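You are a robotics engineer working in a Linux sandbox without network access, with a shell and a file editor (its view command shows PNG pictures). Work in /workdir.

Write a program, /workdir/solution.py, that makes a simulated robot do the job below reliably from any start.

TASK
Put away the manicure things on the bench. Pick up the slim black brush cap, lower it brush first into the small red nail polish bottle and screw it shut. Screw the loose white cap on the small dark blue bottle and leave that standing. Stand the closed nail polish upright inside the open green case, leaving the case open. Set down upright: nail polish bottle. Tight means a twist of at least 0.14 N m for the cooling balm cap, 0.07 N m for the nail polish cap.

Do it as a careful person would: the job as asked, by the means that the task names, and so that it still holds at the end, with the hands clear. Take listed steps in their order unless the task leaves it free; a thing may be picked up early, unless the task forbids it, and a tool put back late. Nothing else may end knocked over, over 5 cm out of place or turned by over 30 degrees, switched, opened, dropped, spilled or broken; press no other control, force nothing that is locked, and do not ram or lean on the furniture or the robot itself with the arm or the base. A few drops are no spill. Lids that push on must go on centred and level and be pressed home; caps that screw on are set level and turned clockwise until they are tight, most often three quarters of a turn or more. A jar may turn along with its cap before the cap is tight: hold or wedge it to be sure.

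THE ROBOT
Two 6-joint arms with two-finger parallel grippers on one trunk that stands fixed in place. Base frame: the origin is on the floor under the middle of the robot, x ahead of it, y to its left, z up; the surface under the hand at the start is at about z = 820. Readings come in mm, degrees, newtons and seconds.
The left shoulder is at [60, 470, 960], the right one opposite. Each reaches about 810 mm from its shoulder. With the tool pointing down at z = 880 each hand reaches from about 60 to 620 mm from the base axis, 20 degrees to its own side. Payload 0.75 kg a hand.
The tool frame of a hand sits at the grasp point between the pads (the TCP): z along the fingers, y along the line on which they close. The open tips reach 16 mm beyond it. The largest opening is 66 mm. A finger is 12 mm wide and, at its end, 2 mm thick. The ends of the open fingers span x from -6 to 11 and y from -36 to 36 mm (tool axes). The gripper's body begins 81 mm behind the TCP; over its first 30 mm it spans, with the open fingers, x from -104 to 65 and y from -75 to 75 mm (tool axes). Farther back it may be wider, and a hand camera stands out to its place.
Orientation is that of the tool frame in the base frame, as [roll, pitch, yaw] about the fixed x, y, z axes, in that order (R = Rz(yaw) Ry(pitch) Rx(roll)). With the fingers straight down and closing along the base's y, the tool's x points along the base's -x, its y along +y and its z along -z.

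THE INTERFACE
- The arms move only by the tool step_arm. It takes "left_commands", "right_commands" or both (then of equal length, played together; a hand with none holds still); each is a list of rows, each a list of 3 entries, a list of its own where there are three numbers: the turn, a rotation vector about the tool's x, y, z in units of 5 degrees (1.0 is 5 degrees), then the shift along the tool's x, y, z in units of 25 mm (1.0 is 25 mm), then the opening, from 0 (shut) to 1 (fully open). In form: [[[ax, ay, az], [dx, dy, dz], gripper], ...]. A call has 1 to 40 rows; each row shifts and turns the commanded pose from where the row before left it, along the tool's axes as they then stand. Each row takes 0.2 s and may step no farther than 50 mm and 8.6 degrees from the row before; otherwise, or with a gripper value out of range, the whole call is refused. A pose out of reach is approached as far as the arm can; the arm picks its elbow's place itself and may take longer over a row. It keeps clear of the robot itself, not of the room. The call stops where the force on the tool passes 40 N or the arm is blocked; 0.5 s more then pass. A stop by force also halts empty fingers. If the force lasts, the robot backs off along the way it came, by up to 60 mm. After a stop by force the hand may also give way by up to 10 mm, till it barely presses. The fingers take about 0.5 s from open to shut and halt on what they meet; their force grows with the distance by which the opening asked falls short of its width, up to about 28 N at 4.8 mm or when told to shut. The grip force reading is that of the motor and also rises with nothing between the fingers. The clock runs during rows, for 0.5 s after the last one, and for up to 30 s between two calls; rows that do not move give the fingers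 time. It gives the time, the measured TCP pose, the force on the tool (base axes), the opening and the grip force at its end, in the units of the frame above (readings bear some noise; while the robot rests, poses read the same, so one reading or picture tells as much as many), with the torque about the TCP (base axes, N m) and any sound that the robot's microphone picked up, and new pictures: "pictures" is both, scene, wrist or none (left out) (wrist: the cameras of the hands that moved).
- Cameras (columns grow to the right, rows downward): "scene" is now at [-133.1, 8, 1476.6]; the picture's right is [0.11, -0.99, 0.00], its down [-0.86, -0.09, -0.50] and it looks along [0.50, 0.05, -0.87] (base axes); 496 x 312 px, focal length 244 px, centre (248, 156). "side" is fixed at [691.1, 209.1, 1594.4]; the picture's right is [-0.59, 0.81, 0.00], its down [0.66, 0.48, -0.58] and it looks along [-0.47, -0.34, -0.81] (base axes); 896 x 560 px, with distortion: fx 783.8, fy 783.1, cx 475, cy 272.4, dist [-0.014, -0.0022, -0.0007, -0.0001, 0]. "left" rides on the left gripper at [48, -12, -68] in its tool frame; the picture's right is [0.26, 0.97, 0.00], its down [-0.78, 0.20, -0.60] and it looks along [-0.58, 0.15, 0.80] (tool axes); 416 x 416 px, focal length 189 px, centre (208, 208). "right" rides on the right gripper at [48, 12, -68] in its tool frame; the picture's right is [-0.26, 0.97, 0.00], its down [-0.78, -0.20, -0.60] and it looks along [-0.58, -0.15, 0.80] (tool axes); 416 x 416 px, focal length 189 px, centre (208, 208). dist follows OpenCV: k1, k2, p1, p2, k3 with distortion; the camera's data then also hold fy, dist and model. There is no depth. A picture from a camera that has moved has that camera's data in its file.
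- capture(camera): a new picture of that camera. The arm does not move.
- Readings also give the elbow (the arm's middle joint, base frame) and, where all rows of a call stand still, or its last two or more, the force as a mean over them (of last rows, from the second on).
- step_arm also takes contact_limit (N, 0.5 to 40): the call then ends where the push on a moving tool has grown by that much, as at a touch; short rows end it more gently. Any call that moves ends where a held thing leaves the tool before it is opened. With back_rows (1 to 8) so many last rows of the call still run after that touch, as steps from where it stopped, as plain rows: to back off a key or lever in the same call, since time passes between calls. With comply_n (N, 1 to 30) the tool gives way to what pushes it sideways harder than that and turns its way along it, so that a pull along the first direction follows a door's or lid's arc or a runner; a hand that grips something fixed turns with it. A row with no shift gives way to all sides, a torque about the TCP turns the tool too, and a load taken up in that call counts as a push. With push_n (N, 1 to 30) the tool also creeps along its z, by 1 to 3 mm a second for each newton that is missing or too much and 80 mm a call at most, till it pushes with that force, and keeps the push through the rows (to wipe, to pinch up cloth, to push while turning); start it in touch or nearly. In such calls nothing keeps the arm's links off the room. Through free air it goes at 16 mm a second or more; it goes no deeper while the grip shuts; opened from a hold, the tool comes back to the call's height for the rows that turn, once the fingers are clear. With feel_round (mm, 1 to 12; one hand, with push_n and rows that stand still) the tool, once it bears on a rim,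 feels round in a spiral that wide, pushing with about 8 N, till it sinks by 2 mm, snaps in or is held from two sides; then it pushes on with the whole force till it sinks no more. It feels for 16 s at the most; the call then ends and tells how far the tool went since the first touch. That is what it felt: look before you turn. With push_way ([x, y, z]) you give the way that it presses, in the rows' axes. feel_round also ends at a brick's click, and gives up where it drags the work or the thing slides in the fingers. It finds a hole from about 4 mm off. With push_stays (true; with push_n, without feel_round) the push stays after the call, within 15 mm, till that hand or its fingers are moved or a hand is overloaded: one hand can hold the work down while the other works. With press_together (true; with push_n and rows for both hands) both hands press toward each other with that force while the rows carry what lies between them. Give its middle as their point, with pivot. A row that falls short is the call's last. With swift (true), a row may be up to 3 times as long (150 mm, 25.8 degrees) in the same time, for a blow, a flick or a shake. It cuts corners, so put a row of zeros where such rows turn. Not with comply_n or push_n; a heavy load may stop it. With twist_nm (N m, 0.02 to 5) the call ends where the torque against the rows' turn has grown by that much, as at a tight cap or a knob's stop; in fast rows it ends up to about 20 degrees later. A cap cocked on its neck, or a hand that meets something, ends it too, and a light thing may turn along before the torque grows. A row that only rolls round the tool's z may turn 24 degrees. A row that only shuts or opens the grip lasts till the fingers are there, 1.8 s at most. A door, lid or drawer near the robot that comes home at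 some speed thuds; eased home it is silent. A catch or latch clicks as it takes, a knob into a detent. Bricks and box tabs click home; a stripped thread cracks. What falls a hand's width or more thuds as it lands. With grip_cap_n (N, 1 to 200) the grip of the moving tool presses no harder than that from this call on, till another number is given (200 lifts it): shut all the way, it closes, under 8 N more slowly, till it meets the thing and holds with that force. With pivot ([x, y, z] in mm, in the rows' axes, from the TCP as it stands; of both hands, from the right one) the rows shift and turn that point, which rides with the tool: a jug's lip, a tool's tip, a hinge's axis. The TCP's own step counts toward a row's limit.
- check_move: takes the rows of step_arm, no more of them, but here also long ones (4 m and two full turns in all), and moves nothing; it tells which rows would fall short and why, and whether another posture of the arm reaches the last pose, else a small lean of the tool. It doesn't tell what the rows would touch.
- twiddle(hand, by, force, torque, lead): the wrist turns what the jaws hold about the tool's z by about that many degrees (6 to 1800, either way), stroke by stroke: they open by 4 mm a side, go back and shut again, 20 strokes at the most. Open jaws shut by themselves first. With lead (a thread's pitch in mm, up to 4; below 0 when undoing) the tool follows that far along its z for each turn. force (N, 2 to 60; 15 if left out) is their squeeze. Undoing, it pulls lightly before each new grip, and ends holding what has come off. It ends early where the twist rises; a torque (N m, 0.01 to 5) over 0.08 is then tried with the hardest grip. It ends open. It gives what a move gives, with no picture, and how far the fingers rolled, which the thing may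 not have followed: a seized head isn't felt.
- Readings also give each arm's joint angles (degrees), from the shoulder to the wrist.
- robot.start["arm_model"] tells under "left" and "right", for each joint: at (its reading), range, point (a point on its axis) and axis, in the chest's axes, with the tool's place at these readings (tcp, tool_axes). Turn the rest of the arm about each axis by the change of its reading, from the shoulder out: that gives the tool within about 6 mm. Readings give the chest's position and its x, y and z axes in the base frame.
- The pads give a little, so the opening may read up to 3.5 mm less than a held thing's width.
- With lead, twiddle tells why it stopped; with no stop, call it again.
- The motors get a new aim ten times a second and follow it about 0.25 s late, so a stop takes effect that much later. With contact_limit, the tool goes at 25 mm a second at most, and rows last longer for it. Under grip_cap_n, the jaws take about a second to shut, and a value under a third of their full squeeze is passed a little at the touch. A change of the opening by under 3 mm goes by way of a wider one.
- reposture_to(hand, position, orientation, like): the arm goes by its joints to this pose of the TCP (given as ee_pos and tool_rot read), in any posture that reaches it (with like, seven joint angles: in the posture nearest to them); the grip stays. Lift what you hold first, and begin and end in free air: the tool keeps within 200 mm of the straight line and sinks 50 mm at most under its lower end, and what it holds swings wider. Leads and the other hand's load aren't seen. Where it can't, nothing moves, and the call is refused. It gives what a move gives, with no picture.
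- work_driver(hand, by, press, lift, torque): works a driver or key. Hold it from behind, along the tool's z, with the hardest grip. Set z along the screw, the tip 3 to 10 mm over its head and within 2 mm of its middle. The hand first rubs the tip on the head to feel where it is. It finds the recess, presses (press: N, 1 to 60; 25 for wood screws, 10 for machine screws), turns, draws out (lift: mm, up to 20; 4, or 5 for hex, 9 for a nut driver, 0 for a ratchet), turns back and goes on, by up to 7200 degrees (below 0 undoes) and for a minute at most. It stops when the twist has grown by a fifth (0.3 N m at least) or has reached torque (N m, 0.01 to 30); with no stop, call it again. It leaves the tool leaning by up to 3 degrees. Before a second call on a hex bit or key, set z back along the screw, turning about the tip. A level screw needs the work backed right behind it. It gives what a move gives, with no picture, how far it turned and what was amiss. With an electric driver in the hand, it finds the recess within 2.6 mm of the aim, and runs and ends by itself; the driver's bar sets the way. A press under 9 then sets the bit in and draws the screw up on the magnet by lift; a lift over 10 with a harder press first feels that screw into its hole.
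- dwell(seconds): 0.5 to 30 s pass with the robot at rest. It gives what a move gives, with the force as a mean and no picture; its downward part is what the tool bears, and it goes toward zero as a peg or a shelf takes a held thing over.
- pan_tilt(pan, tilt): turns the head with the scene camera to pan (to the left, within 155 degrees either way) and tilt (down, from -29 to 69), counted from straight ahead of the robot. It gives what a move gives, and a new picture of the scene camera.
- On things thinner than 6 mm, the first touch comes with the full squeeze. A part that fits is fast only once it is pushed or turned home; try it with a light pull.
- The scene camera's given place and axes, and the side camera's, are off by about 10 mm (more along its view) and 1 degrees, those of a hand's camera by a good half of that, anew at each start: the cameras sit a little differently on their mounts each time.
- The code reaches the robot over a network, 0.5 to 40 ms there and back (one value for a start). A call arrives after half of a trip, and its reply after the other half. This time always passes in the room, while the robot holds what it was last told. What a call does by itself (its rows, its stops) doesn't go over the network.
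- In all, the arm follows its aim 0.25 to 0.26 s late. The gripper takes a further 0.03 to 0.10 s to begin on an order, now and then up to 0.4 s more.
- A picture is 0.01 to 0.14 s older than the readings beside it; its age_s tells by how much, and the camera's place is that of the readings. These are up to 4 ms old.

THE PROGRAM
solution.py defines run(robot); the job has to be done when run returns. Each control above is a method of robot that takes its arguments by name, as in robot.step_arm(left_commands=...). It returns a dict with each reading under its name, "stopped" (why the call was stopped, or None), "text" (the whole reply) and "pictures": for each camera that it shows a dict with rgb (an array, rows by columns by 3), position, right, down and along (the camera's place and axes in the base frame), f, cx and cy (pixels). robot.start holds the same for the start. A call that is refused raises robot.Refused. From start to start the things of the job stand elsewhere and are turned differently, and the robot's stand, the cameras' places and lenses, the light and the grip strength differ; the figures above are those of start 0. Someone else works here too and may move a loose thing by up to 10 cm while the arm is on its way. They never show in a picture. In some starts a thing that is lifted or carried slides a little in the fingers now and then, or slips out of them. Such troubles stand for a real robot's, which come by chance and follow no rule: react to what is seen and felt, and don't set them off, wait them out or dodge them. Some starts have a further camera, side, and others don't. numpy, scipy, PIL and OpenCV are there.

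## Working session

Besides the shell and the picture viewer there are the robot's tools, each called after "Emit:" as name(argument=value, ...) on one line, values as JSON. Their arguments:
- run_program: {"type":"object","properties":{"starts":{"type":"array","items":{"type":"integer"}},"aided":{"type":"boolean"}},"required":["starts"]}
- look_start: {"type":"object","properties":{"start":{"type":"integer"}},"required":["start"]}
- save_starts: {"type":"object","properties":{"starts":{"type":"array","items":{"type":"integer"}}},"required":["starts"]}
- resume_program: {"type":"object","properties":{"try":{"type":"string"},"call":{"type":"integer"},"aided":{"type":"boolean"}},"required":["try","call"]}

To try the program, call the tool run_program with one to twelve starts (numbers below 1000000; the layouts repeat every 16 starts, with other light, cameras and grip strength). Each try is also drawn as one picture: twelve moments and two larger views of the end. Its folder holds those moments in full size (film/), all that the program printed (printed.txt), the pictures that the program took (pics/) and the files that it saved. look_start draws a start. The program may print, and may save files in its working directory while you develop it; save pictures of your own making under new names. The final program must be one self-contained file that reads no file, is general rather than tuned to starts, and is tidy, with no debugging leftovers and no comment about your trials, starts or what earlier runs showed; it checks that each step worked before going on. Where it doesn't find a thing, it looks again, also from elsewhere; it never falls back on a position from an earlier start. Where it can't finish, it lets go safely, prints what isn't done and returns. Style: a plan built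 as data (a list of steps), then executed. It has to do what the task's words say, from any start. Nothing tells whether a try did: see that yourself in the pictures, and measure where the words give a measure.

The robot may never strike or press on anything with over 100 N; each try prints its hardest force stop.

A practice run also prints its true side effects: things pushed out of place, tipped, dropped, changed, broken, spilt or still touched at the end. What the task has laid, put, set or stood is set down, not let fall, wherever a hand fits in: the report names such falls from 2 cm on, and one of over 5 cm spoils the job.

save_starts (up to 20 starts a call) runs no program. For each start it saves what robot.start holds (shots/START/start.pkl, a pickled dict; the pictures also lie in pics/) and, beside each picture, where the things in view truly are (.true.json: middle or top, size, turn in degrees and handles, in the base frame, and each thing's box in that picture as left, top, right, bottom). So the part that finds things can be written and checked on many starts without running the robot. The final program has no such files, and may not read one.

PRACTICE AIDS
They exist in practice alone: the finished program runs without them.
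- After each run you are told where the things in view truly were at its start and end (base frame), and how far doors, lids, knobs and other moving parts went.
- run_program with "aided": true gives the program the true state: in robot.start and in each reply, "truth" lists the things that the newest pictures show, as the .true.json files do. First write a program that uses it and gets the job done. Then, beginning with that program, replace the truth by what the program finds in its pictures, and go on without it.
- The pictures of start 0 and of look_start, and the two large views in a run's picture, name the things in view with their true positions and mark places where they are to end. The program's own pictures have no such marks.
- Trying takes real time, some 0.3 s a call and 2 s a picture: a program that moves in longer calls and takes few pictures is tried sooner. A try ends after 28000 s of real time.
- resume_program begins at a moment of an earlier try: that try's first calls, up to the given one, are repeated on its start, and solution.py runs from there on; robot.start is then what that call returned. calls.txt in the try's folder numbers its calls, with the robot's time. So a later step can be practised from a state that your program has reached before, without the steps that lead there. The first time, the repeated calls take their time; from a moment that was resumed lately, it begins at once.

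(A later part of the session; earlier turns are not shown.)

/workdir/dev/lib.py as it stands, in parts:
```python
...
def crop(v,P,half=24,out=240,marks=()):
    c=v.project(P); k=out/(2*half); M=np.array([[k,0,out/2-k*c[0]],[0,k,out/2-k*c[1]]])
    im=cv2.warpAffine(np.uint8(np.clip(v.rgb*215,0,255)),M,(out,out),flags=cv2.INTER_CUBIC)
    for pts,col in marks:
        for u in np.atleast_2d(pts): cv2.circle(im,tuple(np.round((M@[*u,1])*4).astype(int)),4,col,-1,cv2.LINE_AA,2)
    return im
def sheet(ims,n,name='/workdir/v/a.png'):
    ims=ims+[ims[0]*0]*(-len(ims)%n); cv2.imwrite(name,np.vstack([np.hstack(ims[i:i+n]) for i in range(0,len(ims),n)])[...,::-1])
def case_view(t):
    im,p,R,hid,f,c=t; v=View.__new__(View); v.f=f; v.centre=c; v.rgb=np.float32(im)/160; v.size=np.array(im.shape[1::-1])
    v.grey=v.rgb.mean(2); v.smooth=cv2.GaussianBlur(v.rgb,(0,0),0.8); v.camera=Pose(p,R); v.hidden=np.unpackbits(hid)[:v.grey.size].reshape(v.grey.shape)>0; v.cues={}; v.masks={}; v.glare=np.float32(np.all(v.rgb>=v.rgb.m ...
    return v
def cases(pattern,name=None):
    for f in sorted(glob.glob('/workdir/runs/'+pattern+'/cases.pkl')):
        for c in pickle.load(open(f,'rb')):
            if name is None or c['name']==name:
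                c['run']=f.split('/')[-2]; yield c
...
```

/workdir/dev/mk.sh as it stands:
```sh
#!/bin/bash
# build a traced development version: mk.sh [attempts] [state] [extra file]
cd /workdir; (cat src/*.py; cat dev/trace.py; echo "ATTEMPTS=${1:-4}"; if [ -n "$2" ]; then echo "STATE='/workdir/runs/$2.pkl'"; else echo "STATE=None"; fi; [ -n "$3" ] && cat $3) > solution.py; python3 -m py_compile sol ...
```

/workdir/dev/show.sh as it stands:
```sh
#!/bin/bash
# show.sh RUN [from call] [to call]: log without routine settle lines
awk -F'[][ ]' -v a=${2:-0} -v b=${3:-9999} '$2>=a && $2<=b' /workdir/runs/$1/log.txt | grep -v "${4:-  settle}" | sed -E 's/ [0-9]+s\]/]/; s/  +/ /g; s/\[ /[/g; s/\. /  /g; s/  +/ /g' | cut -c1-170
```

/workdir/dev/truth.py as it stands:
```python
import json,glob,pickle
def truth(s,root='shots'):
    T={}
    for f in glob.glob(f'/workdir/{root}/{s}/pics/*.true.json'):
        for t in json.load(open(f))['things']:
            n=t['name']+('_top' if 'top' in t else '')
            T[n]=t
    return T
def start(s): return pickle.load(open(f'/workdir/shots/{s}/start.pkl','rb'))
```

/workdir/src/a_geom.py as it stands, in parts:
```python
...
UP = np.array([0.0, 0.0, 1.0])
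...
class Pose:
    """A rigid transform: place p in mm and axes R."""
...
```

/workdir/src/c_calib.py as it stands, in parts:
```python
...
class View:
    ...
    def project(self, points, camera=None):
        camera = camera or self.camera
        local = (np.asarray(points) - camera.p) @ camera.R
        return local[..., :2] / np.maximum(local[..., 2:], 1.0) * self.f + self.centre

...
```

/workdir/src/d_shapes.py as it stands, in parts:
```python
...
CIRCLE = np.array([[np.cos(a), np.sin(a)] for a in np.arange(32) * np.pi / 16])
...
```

```bash
cd /workdir; cat dev/trace.py; cat src/d_shapes.py src/e_search.py
```

```text
# ---- dev harness: tracing, pictures, resume states
import pickle,time,sys,traceback
np.set_printoptions(precision=1,suppress=True,linewidth=200)
class Proxy:
    def __init__(s,r,n=0): s.r=r; s.n=n; s.start=r.start; s.Refused=r.Refused; s.last=r.start; s.truth={}; s.see(r.start)
    def see(s,rep):
        for t in rep.get('truth',[]):
            if 'centre' in t: s.truth[t['name']]=t
    def __getattr__(s,k):
        f=getattr(s.r,k)
        def g(**kw):
            s.n+=1; rep=f(**kw); s.see(rep)
            if 'clock' in rep: s.last=rep
            for l in rep['text'].split('\n'):
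                if 'sound' in l.lower() or 'heard' in l.lower(): log('SOUND',l[:120])
            if rep.get('stopped'): log('STOP',rep['stopped'][:150])
            return rep
        return g
LOG=open('log.txt','w'); PICS=[]; G={}; VIEWS=[]
def log(*a,loud=False):
    P=G.get('P'); t='[%d %.0fs]'%(P.n,P.last.get('clock',0)) if P else ''
    print(t,*a,file=LOG,flush=True)
    if loud: print(t,*a)
TN={'nail polish':'nail polish bottle','blue bottle':'cooling balm bottle','brush cap':'nail polish cap','white cap':'cooling balm cap','green case':'travel soap case'}
def desc(th):
    z=G['job'].world.z; p=th.pose; t=G['P'].truth.get(TN[th.name]); h=getattr(th,'bare',th.shape).height/2 if th.grip else 18
    s='%s %s tilt%.1f'%(th.name,p.p-[0,0,z],angle_between(p.R[:,2],UP))
    if th.arm: s+=' inhand%s a%.1f w%.1f'%(th.in_hand(UP*th.held_at.height)-[0,0,7] if th.held_at else '',angle_between(th.in_hand.R[:,2],-UP),th.arm.width)
    if t: s+=' | err%s tilt%s yaw%s'%(p(UP*h)-t['centre']-G.get('off',0),t['tilt'],t['yaw'])
    return s
def crop(v,P,half,out=200,marks=()):
    c=v.project(P); k=out/(2*half); M=np.array([[k,0,out/2-k*c[0]],[0,k,out/2-k*c[1]]])
    im=cv2.warpAffine(np.uint8(np.clip(v.rgb*215,0,255)),M,(out,out),flags=cv2.INTER_CUBIC)
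    for pts,col in marks:
        for u in np.atleast_2d(pts):
            if len(u): cv2.circle(im,tuple(np.round((M@[*u,1])*4).astype(int)),3,col,-1,cv2.LINE_AA,2)
    return im
def shot(th,views,tag):
    for v in views:
        S=Sighting(th.shape,th.pose,v,2); m=abs(S.misfit(th.pose))<1; d=max((th.middle-v.camera.p)@v.camera.R[:,2],30)
        im=crop(v,th.middle,max(th.shape.height*.8,32)*189/d,200,[(S.edges[m],(0,255,0)),(S.edges[~m],(255,0,0))])[::-1,::-1].copy()
        cv2.putText(im,'%d %s %s'%(G['P'].n,v.arm.hand[0],tag),(2,12),0,.42,(255,0,255),1); PICS.append(im)
def wrapm(cls,name,after):
    f=getattr(cls,name)
    def g(self,*a,**k):
        t=time.process_time(); ok=False; r=None
        try: r=f(self,*a,**k); ok=True; return r
        finally: after(self,a,k,r,ok,time.process_time()-t)
    setattr(cls,name,g)
_bf=best_fit
def best_fit(*a,**k):
    r=_bf(*a,**k); G['score']=r[1]; G.setdefault('scores',[]).append(round(r[1],2)); return r
CASES=[]
def _pre(name):
    f=getattr(World,name)
    def g(self,th,views):
        t=G['P'].truth.get(TN[th.name])
        CASES.append(dict(n=G['P'].n,name=th.name,stage=getattr(th,'stage',0),p=th.pose.p,R=th.pose.R,tool=th.arm and (th.arm.pose.p,th.arm.pose.R),truth=t,off=G.get('off',0),z=self.z,
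            views=[(np.uint8(np.clip(v.rgb*160,0,255)),v.camera.p,v.camera.R,np.packbits(v.hidden),v.f,v.centre) for v in self.views_of(th,views)]))
        return f(self,th,views)
    setattr(World,name,g)
_pre('confirm'); _pre('confirm_held')
def _c(self,a,k,r,ok,t): log(' fit %.2f'%G['score'],desc(a[0]),'' if ok else 'FAIL'); shot(a[0],a[1],'%.2f'%G['score'])
wrapm(World,'confirm',_c); wrapm(World,'confirm_held',_c)
wrapm(World,'search',lambda s,a,k,r,ok,t:log(' search',r,len(a[1]),desc(a[0]) if a[0].pose else a[0].name))
def _g(g): return g and '%s lean%.0f q6 %.0f h%.0f'%(g.arm.hand,angle_between(g.tool.R[:,2],-UP),G['q'](g),g.grip.height)
def _p(s,a,k,r,ok,t): G['q']=lambda g:g.arm.joints_for(a[0].pose@g.tool)[5]; log(' plan',a[0].name,r and '%.2f'%r[0],r and _g(r[1]),'%.1fs'%t)
wrapm(Hands,'plan_pick',_p)
def _a(a): return '%s %s q6 %.0f F%s w%.1f'%(a.hand[0],a.pose.p-[0,0,G['job'].world.z],a.q[5],a.force.round(0),a.width)
wrapm(Hands,'travel',lambda s,a,k,r,ok,t:log('  travel',_a(a[0]),'off',a[0].pose.p-a[1].p,'%.1fs'%t))
wrapm(Rig,'settle',lambda s,a,k,r,ok,t:log('  settle',_a(a[0]),'off',a[0].pose(a[4] if len(a)>4 else (0,0,0))-a[1](a[4] if len(a)>4 else (0,0,0))))
wrapm(Rig,'set_grip',lambda s,a,k,r,ok,t:log('  grip',_a(a[0])))
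def _tw(s,a,k,r,ok,t):
    if a[1]>2: log('  twist %.0f'%a[1],_a(a[0]),'T %.2f'%a[0].torque)
    else: G.setdefault('tq',[]).append('%.0f'%(100*a[0].torque))
wrapm(Rig,'twist',_tw)
wrapm(Job,'turn_tight',lambda s,a,k,r,ok,t:log('  tight',r,_a(a[1]),' '.join(G.pop('tq',[])),[G['P'].truth.get(TN[x.name],{}).get('yaw') for x in (a[0],a[0].cap)]))
wrapm(Job,'enter',lambda s,a,k,r,ok,t:log('  enter',r,a[2],'foot %.1f'%(a[0].cap.pose.p[2]-s.world.z-a[0].bare.height),_a(a[0].cap.arm)))
wrapm(Job,'try_thread',lambda s,a,k,r,ok,t:log('  thread',ok,G['scores'][-2:]))
wrapm(Hands,'plan_meeting',lambda s,a,k,r,ok,t:log(' meeting',r and r[0].p,'%.1fs'%t))
wrapm(Hands,'lower',lambda s,a,k,r,ok,t:log('  lower',r,'foot %.1f'%(a[0].pose.p[2]-a[1][2]),_a(a[0].arm) if a[0].arm else ''))
def save(job):
    P=job.rig.robot; job.rig.robot=None
    import io
    class Pk(pickle.Pickler):
        def persistent_id(self,o):
            if type(o) is Tone: return [k for k,v in globals().items() if v is o][0]
            if isinstance(o,type) and globals().get(o.__name__) is o and o.__module__==Pose.__module__: return o.__name__
    Pk(open('state_%d.pkl'%P.n,'wb')).dump((job,G.get('off',0))); job.rig.robot=P
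def load(path):
    class Up(pickle.Unpickler):
        def persistent_load(self,k): return globals()[k]
    return Up(open(path,'rb')).load()
def finish():
    if PICS:
        for i in range(0,len(PICS),40):
            ims=PICS[i:i+40]; ims=ims+[ims[0]*0]*(-len(ims)%8); cv2.imwrite('sheet%d.png'%(i//40),np.vstack([np.hstack(ims[j:j+8]) for j in range(0,len(ims),8)])[...,::-1])
    pickle.dump(CASES,open('cases.pkl','wb'))
def _cal(s,a,k,r,ok,t):
    P=G['P']; e=[th.pose.p[:2]-P.truth[TN[th.name]]['centre'][:2] for th in s.placed if TN[th.name] in P.truth]
    if e: G['off']=np.r_[np.median(e,0),s.z-820]
    log('z %.1f'%s.z,G.get('off'),'%.0fs'%t)
wrapm(World,'calibrate',_cal)
def rel():
    T=G['P'].truth; f=lambda c,b:'%.0f'%((T[b]['yaw']-T[c]['yaw'])%360) if c in T and b in T else '-'
    return 'rel '+f('nail polish cap','nail polish bottle')+' '+f('cooling balm cap','cooling balm bottle')
def traced(words,step):
    def g(job,*a):
        G['n0']=G['P'].n; G['words']=words
        if G.get('saved')!=G['P'].n and job.world.clutter is not None: save(job); G['saved']=G['P'].n
        try: step(job,*a)
        except Trouble as t: log('TROUBLE',words,':',t); raise
        finally:
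            if G['n0']!=G['P'].n: log('== (from %d)'%G['n0'],words,rel())
    return g
PLAN=[(w,traced(w,s),*b) for w,s,*b in PLAN]
_run=run; _Job=Job
def run(robot):
    global Job,TRIES_IN_ALL
    TRIES_IN_ALL=ATTEMPTS
    P=G['P']=Proxy(robot,int(STATE.split('_')[-1][:-4]) if STATE else 0)
    def make(r):
        global Job
        Job=_Job
        if STATE:
            job,G['off']=load(STATE); job.rig.robot=P
            for a in job.rig.arms: a.read(robot.start)
        else: job=Job(P)
        G['job']=job; return job
    Job=make
    try: _run(P)
    except Exception: log(traceback.format_exc()[-700:],loud=True)
    finally: finish()
wrapm(Job,'regrip',lambda s,a,k,r,ok,t:log('  regrip',ok))


# -------------------------------------------------------- shapes of the things

# A colour: a test for its pixels, a value that rises across its outline, and the least such rise.
Tone = collections.namedtuple("Tone", "test cue weakest either_way", defaults=[False])

RED = Tone(lambda r, g, b: (r > 1.7 * g + 0.03) & (r > 1.45 * b), lambda r, g, b: g - r, 0.05)
BLUE = Tone(lambda r, g, b: (b > 1.22 * r + 0.02) & (b > 1.12 * g) & (r < 0.7),
            lambda r, g, b: np.minimum(r, b), 0.1)
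GREEN = Tone(lambda r, g, b: (g > 1.07 * r) & (g > 1.14 * b) & (r > 0.88 * b),
             lambda r, g, b: (r + b) / 2 - g, 0.05)
BLACK = Tone(lambda r, g, b: (r + g + b < 1.0) & (abs(r - b) < 0.09) & (abs(r - g) < 0.06),
             lambda r, g, b: (r + g + b) / 3, 0.12)
WHITE = Tone(lambda r, g, b: (g > 0.3) & (abs(r - g) < 0.15 * g) & (b > 0.88 * g) & (b < 1.3 * g),
             lambda r, g, b: (r + g + b) / 3, 0.05, either_way=True)
HOLE = Tone(None, lambda r, g, b: r, 0.12)

CIRCLE = np.array([[np.cos(a), np.sin(a)] for a in np.arange(32) * np.pi / 16])


def subdivide(points, step=4.0):
    """The same polyline with its points at most a step apart."""
    points = np.asarray(points, float)
    pieces = [np.linspace(a, b, int(norm(b - a) / step) + 1, endpoint=False)
              for a, b in zip(points, points[1:])]
    return np.vstack(pieces + [points[-1:]])


def sweep(loop, *profile):
    """The surface made by a loop that is scaled and raised as the (scale, z) pairs tell."""
    size = np.abs(loop).max()
    return np.vstack([np.c_[loop * radius / size, np.full(len(loop), z)]
                      for radius, z in subdivide(np.array(profile) * [size, 1])])


def cushion(half, bulge):
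    """A square whose sides bulge outward."""
    t = np.linspace(-1, 1, 9)[:-1]
    side = np.c_[half - bulge * t * t, (half - bulge) * t]
    return np.vstack([side @ yaw(angle)[:2, :2].T for angle in (0, 90, 180, 270)])


def rounded(a, b, radius):
    """A rectangle with half sides a and b and round corners."""
    loop = radius * CIRCLE + np.sign(CIRCLE[np.arange(32) // 8 * 8 + 4]) * [a - radius, b - radius]
    return subdivide(np.r_[loop, loop[:1]], 5.0)[:-1]


class Shape:
    """A form that stands on z = 0: convex parts and upward rims, each a pair of points and tone.

    It looks the same after a turn by its period, in degrees; that of a round one is 1.
    Glossy sides mirror the bench when seen from above; then only the first part's crown shows.
    """

    def __init__(self, parts, rims=(), period=1, crown=None):
        self.parts, self.rims, self.period = list(parts), list(rims), period
        self.crown = crown or self.parts[0]
        self.points = np.vstack([points for points, _ in parts])
        self.height = self.points[:, 2].max()
        self.radius = np.abs(self.points[:, :2]).max()
        self.middle = UP * self.height / 2

    def topped(self, cap, z):
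        """This shape with a cap whose foot is at the height z."""
        def raised(items):
            return [(points + UP * z, tone) for points, tone in items]
        return Shape(self.parts + raised(cap.parts), raised(cap.rims), self.period, self.crown)


SQUARE, OBLONG = cushion(13.1, 2.4), rounded(49.7, 34, 17)
LID_HINGE = Pose([0, 34, 37.7], turn([-120, 0, 0])) @ Pose([0, -34, 0])
POLISH = Shape([(sweep(SQUARE, (0.92, 0), (1, 2), (1, 31), (0.86, 33), (0.3, 35.5)), RED)],
               [(sweep(SQUARE, (0.3, 35.5)), HOLE)], period=90)
BRUSH = Shape([(sweep(CIRCLE, (7.3, 28.3), (7.3, 58.2), (6.2, 59.7)), BLACK),
               (sweep(CIRCLE[::4], (1.5, 0), (1.7, 9)), RED)])
BALM = Shape([(sweep(CIRCLE, (15, 0), (15.4, 2), (15.5, 34.5), (9.6, 45.6)), BLUE),
              (sweep(CIRCLE, (8.4, 50.4), (8.4, 67.8)), BLUE)],
             crown=(sweep(CIRCLE, (15.5, 34.5), (9.6, 45.6)), BLUE))
BALM_CAP = Shape([(sweep(CIRCLE, (11.45, 0), (11.45, 17.4)), WHITE)], [(sweep(CIRCLE, (11.45, 17.4)), WHITE)])
CASE = Shape([(sweep(OBLONG, (1, 0), (1, 35.7)), GREEN),
              (LID_HINGE(sweep(OBLONG, (1, -1.3), (1, 2.3), (0.05, 2.3))), GREEN)], period=360)


# --------------------------------------------------- fitting shapes to pictures

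class Sighting:
    """How a shape at a pose should look in a view, and the edges found along that outline."""

    def __init__(self, shape, pose, view, reach):
        self.view, self.tried, self.hulls = view, 0, []
        eye = pose.inverse()(view.camera.p)
        core = shape.crown if angle_between(eye - shape.middle, UP) < 31 else shape.parts[0]
        rims = [(points, tone) for points, tone in shape.rims if points[0, 2] < eye[2] - 10]
        for points, tone in [core] + shape.parts[1:] + rims:
            pixels = np.float32(view.project(pose(points)))
            order = cv2.convexHull(pixels, returnPoints=False).ravel()
            self.hulls.append((points[order], pixels[order], tone))
        del self.hulls[len(self.hulls) * int(view.sees(pose(shape.middle))):]
        self.parts = self.hulls[:len(shape.parts)]
        found = [[np.zeros((0, n))] for n in (3, 2, 2)]
        for k, (corners, pixels, tone) in enumerate(self.hulls):
            points, normals = self.along(corners, pixels)
            spots = view.project(pose(points))
            keep = view.shows(spots)
            if tone.either_way:
                keep &= sample(view.glare, spots + 3 * normals) < 0.5
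            for j, (_, other, _) in enumerate(self.parts):
                if j != k < len(self.parts):
                    keep &= [cv2.pointPolygonTest(other, spot, True) < -1.5 for spot in spots.tolist()]
            if keep.any():
                edges, rise = find_edges(view.cue(tone), spots[keep], normals[keep], reach, tone.either_way)
                for column, values in zip(found, (points[keep], edges, normals[keep])):
                    column.append(values[rise > tone.weakest])
                self.tried += keep.sum()
        self.points, self.edges, self.normals = map(np.vstack, found)

    @staticmethod
    def along(corners, pixels):
        """Points about two pixels apart along a hull, and its outward normals there."""
        steps = np.roll(pixels, -1, 0) - pixels
        lengths = np.linalg.norm(steps, axis=1) + 1e-6
        ends = np.r_[0, np.cumsum(lengths)]
        at = np.linspace(0.1, ends[-1], int(np.clip(ends[-1] / 2, 8, 90)), endpoint=False)
        i = np.clip(np.searchsorted(ends, at) - 1, 0, len(steps) - 1)
        part = ((at - ends[i]) / lengths[i])[:, None]
        points = corners[i] + part * (np.roll(corners, -1, 0)[i] - corners[i])
        return points, steps[i][:, ::-1] * [1, -1] / lengths[i][:, None]

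    def misfit(self, pose):
        return np.sum((self.view.project(pose(self.points)) - self.edges) * self.normals, 1)

    def colour_share(self):
        """How much of what lies inside the outline has the shape's colours."""
        right, whole = np.zeros((2,) + self.view.grey.shape, bool)
        for _, pixels, tone in self.parts:
            inside = cv2.fillConvexPoly(np.zeros(whole.shape, np.uint8), np.int32(np.round(pixels)), 1) > 0
            whole |= inside & ~self.view.hidden
            right |= inside & self.view.tinted(tone)
        return right.sum() / (whole.sum() + 1)


def fit_shape(shape, views, pose, spread, reaches=(6, 3, 2), axes=np.eye(3)):
    """Fit a shape's pose to its outline in some views, and score how well they bear it out (0 to 1).

    The spread tells how far it may shift along and turn about the given axes.
    """
    spread = np.array(spread, float)
    if shape.period == 1:
        spread[3:] *= abs(pose.R[:, 2] @ axes) < 0.95
    free, middle = np.flatnonzero(spread), pose(shape.middle)

    def posed(x):
        change = np.zeros(6)
        change[free] = x
        R = turn(axes @ change[3:]) @ pose.R
        return Pose(middle + axes @ change[:3] - R @ shape.middle, R)

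    def misfit(x):
        at = posed(x)
        return np.concatenate([sighting.misfit(at) for sighting in sightings]) / 0.6

    x = np.zeros(len(free))
    for reach in reaches:
        sightings = [Sighting(shape, posed(x), view, reach) for view in views]
        if sum(len(sighting.points) for sighting in sightings) < 10:
            return pose, 0.0
        x, _ = least_squares(misfit, x, spread[free], 3, scale=reach / 2, centre=np.zeros(len(free)))
    scores = sorted((np.sum(abs(s.misfit(posed(x))) < 1) / max(s.tried, 24) * min(1, s.colour_share() / 0.45),
                     min(s.tried, 60)) for s in sightings if s.tried)
    values, weights = np.transpose(scores[len(scores) // 3:])
    return posed(x), float(values @ weights / weights.sum())


def best_fit(shape, views, starts, spread, axes=np.eye(3), tie=0.03):
    """The best of the fits from several starting poses; an earlier start wins a near tie."""
    fits = [fit_shape(shape, views, start, spread, (7, 4, 2), axes) for start in starts]
    top = max(score for _, score in fits)
    return next(fit for fit in fits if fit[1] >= top - tie)


def better(*fits):
    return max(fits, key=lambda fit: fit[1])


# ------------------------------------------------------- searching the bench

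ON_BENCH = [10, 10, 0, 0, 0, 15]  # how far a resting thing's fit may shift and turn
SEEN, SURE = 0.45, 0.7  # the scores from which a fit counts as the thing, and beyond doubt


def best_views(views, point, count=4):
    """The nearest views that show a point."""
    showing = [view for view in views if view.sees(point) and view.shows(view.project([point]))[0]]
    return sorted(showing, key=lambda view: norm(view.camera.p - point))[:count]


def likely_places(views, tone, size, z):
    """Places on the level z where the views agree on a blob of this tone and size, best first."""
    corner, cells, step = np.array([200.0, -500.0]), (334, 160), 3.0
    votes, seen = np.zeros((2,) + cells, np.float32)
    for view in views:
        blob, hidden, near = view.from_above([view.blobs(tone), view.hidden], corner, cells, z, step)
        votes += blob * near
        seen += near * (1 - hidden)
    votes /= np.maximum(seen, 1)
    fine, middle, wide = (cv2.GaussianBlur(votes, (0, 0), size / step * scale) for scale in (0.5, 1.3, 3.5))
    blobs = fine - middle
    rows, columns = np.nonzero((blobs == cv2.dilate(blobs, np.ones((7, 7)))) & (blobs > 0.02) & (wide < 0.3))
    order = np.argsort(-(blobs * seen / (seen + 2))[rows, columns])
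    return [np.r_[corner + step * np.array([columns[i], rows[i]]), z] for i in order]


def overlap_fits(shape, views, rests):
    """Shift each resting pose to where its outline encloses most of its colour and least else; the best come first."""
    steps = np.linspace(-0.7, 0.7, 7) * shape.radius
    starts = [rest.shifted([x, y, 0]) for rest in rests for x in steps for y in steps]
    parts = [points[::7] for points, tone in shape.parts if tone is shape.parts[0][1]]
    gains = np.zeros(len(starts))
    for view in views:
        worth = ((2 * view.blobs(shape.parts[0][1]) - 1) * ~view.hidden)[::4, ::4]
        weight = norm(view.camera.p - rests[0](shape.middle)) ** 2
        for i, start in enumerate(starts):
            inside = np.zeros(worth.shape, np.uint8)
            for points in parts:
                cv2.fillConvexPoly(inside, cv2.convexHull(np.int32(view.project(start(points)) * 4)), 1, shift=4)
            gains[i] += weight * np.sum(worth * inside)
    gains = gains.reshape(len(rests), -1)
    return [starts[i * gains.shape[1] + gains[i].argmax()] for i in np.argsort(-gains.max(1))]


def find(shape, views, bench, fallen=False, near=None, within=300):
    """Search some views for a shape that stands on the bench, or lies on it; gives its pose and score."""
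    core, tone = shape.parts[0]
    middle = UP * (core[:, 2].min() + core[:, 2].max()) / 2
    if fallen:
        rests = [Pose(UP * shape.radius, yaw(angle) @ turn([0, 90, 0])) for angle in range(0, 360, 20)]
    else:
        rests = [Pose(R=yaw(angle)) for angle in range(0, shape.period, 15)]
    level = rests[0](middle)[2] * (1 + tone.either_way)
    places = likely_places(views, tone, shape.radius, bench + level)
    places = [place for place in places if near is None or norm((place - near)[:2]) < within]
    best = None, 0.0
    for place in places[:5]:
        nearest = best_views(views, place)
        starts = [rest.shifted(np.r_[(place - rest(middle))[:2], bench]) for rest in rests]
        if len(starts) > 6 and nearest:
            starts = overlap_fits(shape, nearest, starts)[:4]
        fits = [fit_shape(shape, nearest[:3], start, ON_BENCH, (7, 4)) for start in starts]
        fit = fit_shape(shape, nearest, better(*fits)[0], ON_BENCH, (3, 2))
        best = better(best, fit)
        if best[1] > SURE:
            break
    return best


def clutter_cells(views, bench, things, step=6.0):
    """The spots of the bench that are taken by anything but the job's things."""
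    corner, cells = np.array([280.0, -500.0]), (168, 72)
    bare, seen = np.zeros((2,) + cells)
    for view in views:
        known = view.hidden | view.cover([thing.pose(thing.shape.points) for thing in things])
        known = cv2.dilate(np.uint8(known), np.ones((5, 5)))
        plain = cv2.morphologyEx(np.uint8((view.grey > 0.72) & (view.tint < 0.12) & (view.rough < 0.08)),
                                 cv2.MORPH_OPEN, np.ones((7, 7)))
        plain, known, near = view.from_above([plain, known], corner, cells, bench + 3, step)
        bare += plain * near * (known == 0)
        seen += near * (known == 0)
    taken = np.uint8((seen >= 2) & (bare < np.minimum(1.5, 0.3 * seen)))
    count, labels = cv2.connectedComponents(taken)
    own = cKDTree(np.vstack([thing.pose(thing.shape.points)[:, :2] for thing in things]))
    patches = [corner + step * np.argwhere(labels == label)[:, ::-1] for label in range(1, count)]
    patches = [patch for patch in patches if len(patch) >= 6 and own.query(patch)[0].max() > 48]
    spots = np.vstack(patches + [corner])
    return spots[own.query(spots)[0] > 16]
```

```bash
cd /workdir; dev/mk.sh 1 029_start48/state_175 dev/e16.py; ls runs/029_start48 | head -30
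```

```text
calls.txt
cases.pkl
film
film.png
log.txt
pics
printed.txt
sheet0.png
sheet1.png
solution.py
state_102.pkl
state_109.pkl
state_144.pkl
state_155.pkl
state_175.pkl
state_24.pkl
state_242.pkl
state_262.pkl
state_27.pkl
state_284.pkl
state_291.pkl
state_317.pkl
state_346.pkl
state_366.pkl
state_382.pkl
state_43.pkl
state_71.pkl
```

Emit:
resume_program(try="029_start48", call=175, aided=true)

```text
start 48: the program ran to its end; ended at 288 s after 25 calls; force stops 0; side effects: blue vial/cap is still touched; picture: runs/030_start48/film.png
truly, at the start (base frame, mm): nail polish bottle middle [462.0, -185.0, 837.0], turned -163.0 degrees; cooling balm bottle middle [430.0, -12.0, 854.0], turned -52.0 degrees; travel soap case top [339.0, 160.0, 823.0], turned 179.0 degrees; nail polish cap middle [400.0, -200.0, 850.0], turned -90.0 degrees; travel soap case lid middle [338.0, 108.0, 887.0], turned to 120.0 degrees (shut 0.0, open 140.0); cooling balm cap middle [340.0, 0.0, 829.0], turned -90.0 degrees; travel soap case middle [339.0, 160.0, 838.0], turned 179.0 degrees; lipstick cap middle [540.0, -270.0, 871.0], turned -90.0 degrees; makeup sponge middle [555.0, -200.0, 834.0]; lipstick middle [540.0, -270.0, 853.0], turned -90.0 degrees; hand soap pump middle [554.0, 250.0, 975.0], slid to -0.0 (shut 0.0, open 12.0); wax pot middle [590.0, -72.0, 864.0], turned -110.0 degrees; hand soap bottle middle [565.0, 250.0, 886.0], turned -90.0 degrees; face cream lid middle [680.0, -220.0, 866.0], turned -90.0 degrees; mouthwash cap middle [555.0, 370.0, 982.0], turned -90.0 degrees; face cream jar middle [680.0, -220.0, 844.0], turned -90.0 degrees
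truly, at the end (base frame, mm): nail polish bottle middle [314.0, -67.0, 837.0], turned 178.0 degrees; cooling balm bottle middle [426.0, -63.0, 854.0], turned -52.0 degrees; travel soap case top [339.0, 160.0, 823.0], turned 179.0 degrees; cooling balm cap middle [429.0, -61.0, 896.0], turned -149.0 degrees; nail polish cap middle [314.0, -67.0, 858.0], turned -59.0 degrees; travel soap case lid middle [338.0, 108.0, 887.0], turned to 120.0 degrees (shut 0.0, open 140.0); travel soap case middle [339.0, 160.0, 838.0], turned 179.0 degrees; hand soap bottle middle [565.0, 250.0, 886.0], turned -90.0 degrees; hand soap pump middle [554.0, 250.0, 975.0], slid to -0.0 (shut 0.0, open 12.0); wax pot middle [590.0, -72.0, 864.0], turned -110.0 degrees; gel nail tip middle [640.0, 136.0, 849.0], turned -90.0 degrees; gel nail tip middle [640.0, 155.0, 849.0], turned -90.0 degrees; gel nail tip middle [640.0, 117.0, 849.0], turned -90.0 degrees; gel nail tip middle [640.0, 174.0, 849.0], turned -90.0 degrees; nail tip stand middle [640.0, 155.0, 833.0], turned -90.0 degrees; gel nail tip middle [640.0, 193.0, 849.0], turned -90.0 degrees
truly, parts that move: travel soap case lid turns from 0 (shut) to 140 (open) degrees: 120 at the start, 120 to 120 on the way, 120 at the end; hand soap pump slides from 0 (shut) to 12 (open) mm: -0 at the start, -0 to -0 on the way, -0 at the end; sprung arm of the tongs turns from 0 (shut) to 12 (open) degrees: 12 at the start, 12 to 12 on the way, 12 at the end; toothbrush key slides from 0 (shut) to 3 (open) mm: -0 at the start, -0 to -0 on the way, -0 at the end; right bench drawer slides from 0 (shut) to 400 (open) mm: 0 at the start, 0 to 0 on the way, 0 at the end; middle bench drawer slides from 0 (shut) to 400 (open) mm: 0 at the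 start, 0 to 0 on the way, 0 at the end; wax warmer dial turns from 0 (shut) to 180 (open) degrees: 0 at the start, 0 to 0 on the way, 0 at the end
(2, 0, 0) 3 18s foot [ 4.4  3.2 -2.6] B[426.0, -63.0, 854.0] t1 C-B[ 3.  2. 42.] t3 [ 0.4 -0.3 11.9] []
[200 288s] 4-cap.pose.p[2])),9,5,tries=3); rig.twist(arm,8); world.look(other); print('   up',tr())
    ~~~~~~~~~^^^^^^^^
  File "solution.py", line 1919, in g
    try: r=f(self,*a,**k); ok=True; return r
           ~^^^^^^^^^^^^^
  File "solution.py", line 340, in twist
    self.play({arm: [arm.aim + [0, 0, 0, 0, 0, arm.chain.sense * roll] for roll in rolls]}, rest, **options)
    ~~~~~~~~~^^^^^^^^^^^^^^^^^^^^^^^^^^^^^^^^^^^^^^^^^^^^^^^^^^^^^^^^^^^^^^^^^^^^^^^^^^^^^^^^^^^^^^^^^^^^^^^
  File "solution.py", line 295, in play
    paths = {arm: arm.rows(aims + [aims[-1]] * (length - len(aims))) for arm, aims in paths.items()}
                                   ~~~~^^^^
IndexError: list index out of range
```

```bash
cd /workdir; dev/show.sh 029_start48 175 284; cat dev/lib.py
```

```text
[175] fit 0.80 blue bottle [427.2 -67.5 0 ] tilt0.0 | err[1 -0 -0.1] tilt0 yaw-52.0 
[175] == (from 155) make room for the blue bottle rel 237 38
[175] plan white cap 0.36 right lean0 q6 149 h11 0.3s
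[176] travel r [343.6 -2.8 84.9] q6 149 F[2 3 5.] w40.8 off [2.4 0.8 6.9] 0.1s
[177] fit 0.91 white cap [342.2 -3.7 0 ] tilt0.0 | err[1 0.8 -0.3] tilt0 yaw-90.0 
[183] grip r [342.4 -3.1 18.9] q6 149 F[-10 -17 -0.] w21.9
[187] travel r [427.3 -67 114.5] q6 -162 F[-1 0 -4.] w21.9 off [-0.5 0.2 5.8] 0.4s
[188] fit 0.90 blue bottle [426.8 -68 0 ] tilt0.0 | err[0.5 -0.5 -0.1] tilt0 yaw-52.0 
[189] travel l [466.7 139.5 65.5] q6 -89 F[2 -1 5.] w66.0 off [4.5 0.6 -4.5] 0.1s
[191] fit 0.90 white cap [428.1 -66.7 97 ] tilt1.2 inhand[0.1 -0 0.9] a0.6 w21.9 | err[-0.2 -0.4 -0.3] tilt1 yaw-150.0 
[191] fit 0.91 blue bottle [427 -68.1 0 ] tilt0.0 | err[0.7 -0.6 -0.1] tilt0 yaw-52.0 
[196] fit 0.87 white cap [427.2 -68.3 71.5] tilt1.1 inhand[0.2 -0 0.9] a0.6 w21.9 | err[-0.1 0 -0.8] tilt1 yaw-150.0 
[196] fit 0.96 blue bottle [427 -68 0.] tilt0.0 | err[0.8 -0.5 -0.1] tilt0 yaw-52.0 
[198] enter False (0, 0, 0) foot -0.0 r [427.9 -67.8 86.7] q6 -163 F[15 15 9.] w21.9
[201] fit 0.82 white cap [427 -68.2 78.9] tilt1.6 inhand[0.2 -0 0.9] a0.6 w21.9 | err[-0.3 0.1 -0.4] tilt1 yaw-150.0 
[201] fit 0.96 blue bottle [427 -67.9 0 ] tilt0.0 | err[0.7 -0.4 -0.1] tilt0 yaw-52.0 
[208] fit 0.83 white cap [425.1 -69.1 69.5] tilt1.5 inhand[0.2 -0 0.9] a0.6 w21.9 | err[-0.1 0.1 -0.8] tilt1 yaw-150.0 
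[208] fit 0.96 blue bottle [426.8 -68.2 0 ] tilt0.0 | err[0.6 -0.7 -0.1] tilt0 yaw-52.0 
[210] enter False (-1.7, 0, 0) foot -0.6 r [425.7 -69.6 86.1] q6 -163 F[14 15 10.] w21.9
[213] fit 0.83 white cap [424.7 -69.2 79.4] tilt1.9 inhand[0.3 -0 0.9] a0.6 w21.9 | err[0.3 0 -0.9] tilt2 yaw-150.0 
[213] fit 0.94 blue bottle [427 -68 0.] tilt0.0 | err[0.8 -0.5 -0.1] tilt0 yaw-52.0 
[218] fit 0.83 white cap [428.7 -67.3 71.8] tilt2.7 inhand[0.2 -0 0.9] a0.6 w21.9 | err[0.3 -0.1 -0.5] tilt3 yaw-150.0 
[218] fit 1.00 blue bottle [427.1 -67.8 0 ] tilt0.0 | err[0.9 -0.3 -0.1] tilt0 yaw-52.0 
[220] enter False (1.7, 0, 0) foot -0.4 r [428.7 -67.3 86.3] q6 -163 F[10 10 18.] w21.9
[223] fit 0.86 white cap [427.7 -68.1 70.3] tilt2.6 inhand[0.1 -0 0.9] a0.6 w21.9 | err[0.3 0 -1 ] tilt1 yaw-150.0 
[223] fit 1.00 blue bottle [427.3 -67.6 0 ] tilt0.0 | err[0.1 -0.1 -0.1] tilt0 yaw-52.0 
[226] fit 0.88 white cap [425.9 -66.6 68 ] tilt2.4 inhand[0 -0 0.9] a0.6 w21.9 | err[-0.4 -0.4 -1.4] tilt1 yaw-150.0 
[226] fit 1.00 blue bottle [427.1 -67.6 0 ] tilt0.0 | err[-0.2 -0.1 -0.1] tilt0 yaw-52.0 
[228] enter False (0, -1.7, 0) foot -0.6 r [426.3 -66.5 86 ] q6 -162 F[12 12 15.] w21.9
[231] fit 0.86 white cap [425.6 -66.8 77.7] tilt2.6 inhand[0.1 0 0.9] a0.6 w21.9 | err[0.2 0.3 -0.6] tilt1 yaw-150.0 
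[231] fit 0.96 blue bottle [427.2 -67.4 0 ] tilt0.0 | err[-0 0.1 -0.1] tilt0 yaw-52.0 
[237] fit 0.84 white cap [428 -69 70.2] tilt2.7 inhand[0.2 0 0.9] a0.6 w21.9 | err[-0.4 0.1 -1.1] tilt1 yaw-150.0 
[237] fit 0.95 blue bottle [427.1 -67.5 0 ] tilt0.0 | err[-0.1 0 -0.1] tilt0 yaw-52.0 
[239] enter False (0, 1.7, 0) foot -1.0 r [427.7 -70 85.6] q6 -163 F[10 12 15.] w21.9
[242] TROUBLE put the white cap on the blue bottle : the white cap does not find the neck
[242] == (from 175) put the white cap on the blue bottle rel 237 98
[242] plan blue bottle 0.87 left lean36 q6 -15 h21 0.3s
[243] travel r [290.8 -382.1 202.8] q6 -165 F[9 5 3.] w21.8 off [0.8 -2.1 2.8] 0.0s
[244] travel l [407.3 -33.6 80.6] q6 -15 F[2 -4 6.] w48.9 off [0 -0.2 5.4] 0.2s
[245] fit 0.92 blue bottle [427.8 -67 0 ] tilt0.0 | err[0.5 0.5 -0.1] tilt0 yaw-52.0 
[250] grip l [426 -63.9 26.1] q6 -15 F[-4 7 3.] w31.1
[253] travel l [312.6 6.6 66.8] q6 98 F[1 -5 5.] w31.1 off [1.1 -2.5 12.7] 0.1s
[254] fit 0.74 blue bottle [316.3 6.9 40.5] tilt1.6 inhand[0.5 -0 -0.7] a35.9 w31.1 | err[1.4 2.1 -0.6] tilt1 yaw23.0 
[259] lower True foot -1.0 l [312.5 7.5 25.3] q6 102 F[-5 19 7.] w31.1
[260] grip l [312.1 7.5 21.3] q6 102 F[-3 11 4.] w48.7
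[262] fit 0.93 blue bottle [315.6 7.8 0 ] tilt0.0 | err[0.3 2.3 -0.1] tilt0 yaw23.0 
[262] == (from 242) make room for the blue bottle rel 237 199
[263] travel l [290.6 380.8 200.4] q6 -9 F[11 -5 4.] w48.7 off [0.6 0.8 0.4] 0.1s
[264] travel r [317.8 8.8 96.4] q6 -163 F[10 21 2.] w21.8 off [2.3 1.1 -12.3] 0.1s
[265] fit 0.91 blue bottle [316.7 7 0 ] tilt0.0 | err[1.5 1.5 -0.1] tilt0 yaw23.0 
[266] travel l [154 59 65.3] q6 111 F[-0 -2 5.] w65.9 off [4.6 0.9 -4.7] 0.1s
[268] fit 0.78 white cap [318.2 8.6 81.3] tilt1.5 inhand[0.5 -0 -2.3] a0.6 w21.8 | err[1 2.3 2 ] tilt3 yaw-135.0 
[268] fit 0.81 blue bottle [316.9 7.2 0 ] tilt0.0 | err[1.7 1.7 -0.1] tilt0 yaw23.0 
[275] fit 0.92 white cap [316.8 6.6 70.3] tilt1.7 inhand[0.1 -0 -2.3] a0.6 w21.8 | err[0.6 1.3 2 ] tilt3 yaw-135.0 
[275] fit 0.79 blue bottle [316.9 7.2 0 ] tilt0.0 | err[1.7 1.7 -0.1] tilt0 yaw23.0 
[277] enter True (0, 0, 0) foot -8.8 r [316.3 6 74.8] q6 -163 F[8 15 0.] w21.8
[282] lower True foot 2.2 r [317.3 7.7 74.2] q6 -163 F[7 14 13.] w21.8
[284] == (from 262) put the white cap on the blue bottle rel 237 158
import glob,pickle,sys,time,json
sys.path.insert(0,'/workdir/dev')
for _f in sorted(glob.glob('/workdir/src/*.py')): exec(compile(open(_f).read(),_f,'exec'))
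np.set_printoptions(precision=2,suppress=True,linewidth=170)
def load003(s):
    L=pickle.load(open(f'/workdir/runs/003_start{s}/log.pkl','rb')); arms={h:Arm(h,L[0]['r']) for h in HANDS}; Vs=[]
    for l in L[1:]:
        for h in HANDS:
            if h in l['r']['pictures']:
                arms[h].read(l['r']); v=View(arms[h],l['r']['pictures'][h]); v.tag=l['tag']; Vs.append(v)
    return arms,Vs
from truth import truth
def calibrated(s):
    arms,Vs=load003(s); E,z=pickle.load(open(f'/workdir/dev/cal{s}.pkl','rb'))
    for h in HANDS: arms[h].errors=E[h]
    for v in Vs: v.update()
    return arms,Vs,z
def crop(v,P,half=24,out=240,marks=()):
    c=v.project(P); k=out/(2*half); M=np.array([[k,0,out/2-k*c[0]],[0,k,out/2-k*c[1]]])
    im=cv2.warpAffine(np.uint8(np.clip(v.rgb*215,0,255)),M,(out,out),flags=cv2.INTER_CUBIC)
    for pts,col in marks:
        for u in np.atleast_2d(pts): cv2.circle(im,tuple(np.round((M@[*u,1])*4).astype(int)),4,col,-1,cv2.LINE_AA,2)
    return im
def sheet(ims,n,name='/workdir/v/a.png'):
    ims=ims+[ims[0]*0]*(-len(ims)%n); cv2.imwrite(name,np.vstack([np.hstack(ims[i:i+n]) for i in range(0,len(ims),n)])[...,::-1])
def case_view(t):
    im,p,R,hid,f,c=t; v=View.__new__(View); v.f=f; v.centre=c; v.rgb=np.float32(im)/160; v.size=np.array(im.shape[1::-1])
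    v.grey=v.rgb.mean(2); v.smooth=cv2.GaussianBlur(v.rgb,(0,0),0.8); v.camera=Pose(p,R); v.hidden=np.unpackbits(hid)[:v.grey.size].reshape(v.grey.shape)>0; v.cues={}; v.masks={}; v.glare=np.float32(np.all(v.rgb>=v.rgb.max((0,1))-0.025,-1))
    return v
def cases(pattern,name=None):
    for f in sorted(glob.glob('/workdir/runs/'+pattern+'/cases.pkl')):
        for c in pickle.load(open(f,'rb')):
            if name is None or c['name']==name:
                c['run']=f.split('/')[-2]; yield c
def load_run(run,n=16):
    """arms and first n views of a run, from its pics"""
    d='/workdir/runs/'+run+'/pics/'; st=pickle.load(open('/workdir/shots/0/start.pkl','rb'))
    def pic(f):
        j=json.load(open(f[:-4]+'.json')); j['rgb']=cv2.imread(f)[...,::-1]; return j
    arms={h:Arm(h,st) for h in HANDS}; V=[]
    for k,f in enumerate([f for f in sorted(glob.glob(d+'*.png')) if f.split('/')[-1][:3]!='000' and '.' not in f.split('/')[-1][:-4]][:n]):
        j=pic(f); a=arms[f.split('_')[-1][:-4]]
        cam=Pose(j['position'],Rotation.from_matrix(np.c_[j['right'],j['down'],j['along']]).as_matrix())
        a.q=a.chain.inverse(cam@a.mount.inverse()); a.width=45 if k in(12,13) else 66; V.append(View(a,j))
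    return list(arms.values()),V
def calib(arms,V):
    C=Calibration(arms)
    for a in arms: C.find_mount(a,[v for v in V[10:16] if v.arm is a])
    C.add(V,(28,4)); return C
def scatter(x,y,c=None,title='',size=330):
    im=np.full((size,size,3),255,np.uint8); x,y=np.asarray(x),np.asarray(y); X=abs(x).max()*1.05; Y=abs(y).max()*1.05
    cv2.line(im,(size//2,0),(size//2,size),(200,)*3); cv2.line(im,(0,size//2),(size,size//2),(200,)*3)
    col=[(255,0,0),(0,150,0),(0,0,255),(200,150,0),(200,0,200),(0,0,0)]
    for i,(a,b) in enumerate(zip(x,y)): cv2.circle(im,(int(size/2*(1+a/X)),int(size/2*(1-b/Y))),1,col[int(c[i])%6 if c is not None else 5],-1)
    cv2.putText(im,'%s X%.2f Y%.2f'%(title,X,Y),(2,12),0,.42,(0,0,0),1); cv2.rectangle(im,(0,0),(size-1,size-1),(0,0,0)); return im
```

```bash
cd /workdir/dev; cat > a36.py <<'E'
from lib import *
C=list(cases('029_start48'))
ims=[]
for i,c in enumerate(C):
    if c['name']=='white cap' and c['n'] in (196,208,218,226,237,275):
        b=C[i+1]; cp=Pose(c['p'],c['R']); bp=Pose(b['p'],b['R'])
        for t in c['views']:
            v=case_view(t); P=bp(UP*66); d=(P-v.camera.p)@v.camera.R[:,2]
            neck=bp(np.c_[CIRCLE*8.4,np.full(32,67.8)])[::2]; rim=cp(np.c_[CIRCLE*11.45,np.zeros(32)])[::2]
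            ims.append(crop(v,P,26*189/d,250,[(v.project(neck),(255,0,0)),(v.project(rim),(0,255,0))])[::-1,::-1].copy())
            print(c['n'],'%.0f'%d,end='; ')
sheet(ims,6)
E
python3 a36.py
```

```text
196 97; 196 274; 208 94; 208 273; 218 98; 218 273; 226 93; 226 272; 237 96; 237 272; 275 93; 275 255; 
```

View /workdir/v/a.png

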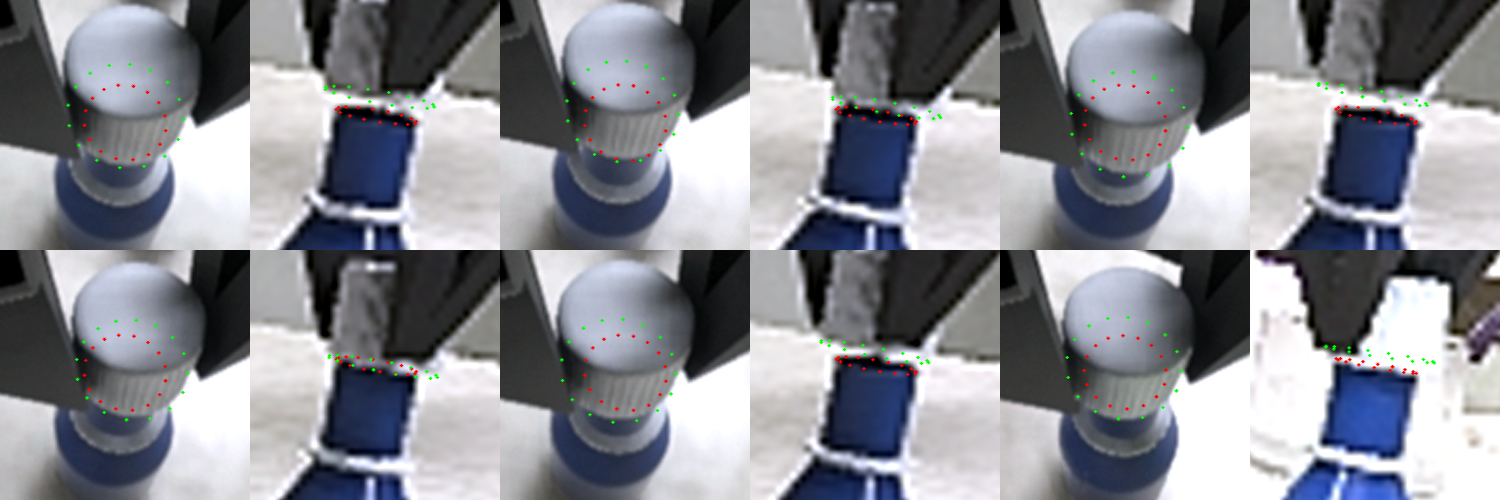

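```bash
cd /workdir; dev/show.sh 029_start45 170 240 | cut -c1-150; grep -h "fit 0.[23]" runs/029_start4[35]/log.txt | cut -c1-170
```

```text
[170] == (from 137) put the white cap on the blue bottle rel 11 263
[171] travel l [245.7 -2.5 65.8] q6 107 F[1 3 -8.] w65.4 off [0.1 0.9 -4.2] 0.0s
[173] twist 325 r [424.4 -36 70.3] q6 166 F[-10 -16 5.] w21.4 T 0.13
[178] thread True [0.21, 0.6]
[178] == (from 170) screw the white cap on rel 11 152
[178] meeting [360.2 17 927.9] 0.2s
[179] travel l [290.7 379.2 197.4] q6 0 F[7 -4 -3.] w65.4 off [0.7 -0.8 -2.6] 0.0s
[181] travel r [361.8 15.6 108.8] q6 -164 F[15 15 -4.] w21.4 off [1.7 -1.4 0.9] 0.1s
[182] travel l [362.7 96.9 119.7] q6 94 F[3 -0 6.] w48.6 off [1.2 1.1 -3.7] 0.0s
[184] fit 0.57 blue bottle [359.5 63.6 61.6] tilt45.2 inhand[-0 0.1 -6.6] a1.6 w21.4 | err[-1.2 -2.6 0.5] tilt45 yaw-112.0 
[189] grip l [360.7 52.7 82.9] q6 91 F[-7 8 4.] w30.9
[199] tight True r [361.3 14.4 110.2] q6 -146 F[4 2 -5.] w21.4 29 31 34 8 41 39 40 30 48 42 [-112.0, 82.0]
[200] grip l [361.3 52.2 82.7] q6 91 F[-8 8 1.] w48.8
[201] == (from 178) tighten the white cap rel 11 164
[202] travel l [288.2 381 202.2] q6 1 F[11 -6 4.] w48.8 off [-1.8 1 2.2] 0.0s
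[203] travel r [415.9 -49 98.4] q6 -141 F[-17 -20 -5.] w21.4 off [0.9 0.9 2.9] 0.0s
[204] fit 0.86 blue bottle [418.3 -48.4 31 ] tilt2.0 inhand[0.1 -0.2 -3.6] a0.8 w21.4 | err[1.7 0.3 1.8] tilt1 yaw-77.0 
[210] lower True foot 2.1 r [413.6 -50 69.4] q6 -141 F[10 10 19.] w21.4
[211] grip r [414.1 -49.4 69.5] q6 -141 F[7 9 3.] w40.7
[213] search False 1 blue bottle [417.2 -48.3 0 ] tilt0.0 | err[4.7 0.6 -0.1] tilt0 yaw-77.0
[213] fit 0.27 blue bottle [417.2 -48.3 0 ] tilt0.0 | err[4.7 0.6 -0.1] tilt0 yaw-77.0 FAIL
[213] TROUBLE leave the blue bottle standing in its place : the blue bottle is not as it was
[213] == (from 201) leave the blue bottle standing in its place rel 11 169
[214] travel r [290.6 -379 202.6] q6 -1 F[11 5 4.] w40.7 off [0.6 1 2.6] 0.0s
[229] search True 10 blue bottle [413.1 -49.1 0 ] tilt0.0 | err[0.6 -0.2 -0.1] tilt0 yaw-77.0
[229] == (from 213) find the things rel 11 169
[229] plan blue bottle 0.16 right lean12 q6 -12 h21 0.8s
[230] travel l [291.1 379.1 201.1] q6 2 F[11 -6 4.] w48.8 off [1.1 -0.9 1.1] 0.0s
[231] travel r [408.9 -60.7 87.9] q6 -12 F[3 3 6.] w49.8 off [2.8 0.4 1.4] 0.1s
[232] search False 1 blue bottle [413.7 -48.2 0 ] tilt0.0 | err[1.2 0.6 -0.1] tilt0 yaw-77.0
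[232] fit 0.62 blue bottle [413.7 -48.2 0 ] tilt0.0 | err[1.2 0.6 -0.1] tilt0 yaw-77.0 
[236] grip r [413 -48.8 27.2] q6 -13 F[-14 -16 0.] w30.5
[239] travel r [448.5 -11.7 63.5] q6 5 F[-16 -19 -2.] w30.5 off [0.6 0.1 8.3] 0.0s
[240] fit 0.74 blue bottle [448.5 -11.6 36.1] tilt0.6 inhand[1.5 0 -0.8] a11.5 w30.5 | err[-0.2 1 -0 ] tilt1 yaw-92.0 
[337 424s]  fit 0.34 nail polish [399.4 131.1   0. ] tilt0.0 | err[ 5.4  1.5 -3.2] tilt0 yaw-170.0 
[213 302s]  fit 0.27 blue bottle [417.2 -48.3   0. ] tilt0.0 | err[ 4.7  0.6 -0.1] tilt0 yaw-77.0 FAIL
```

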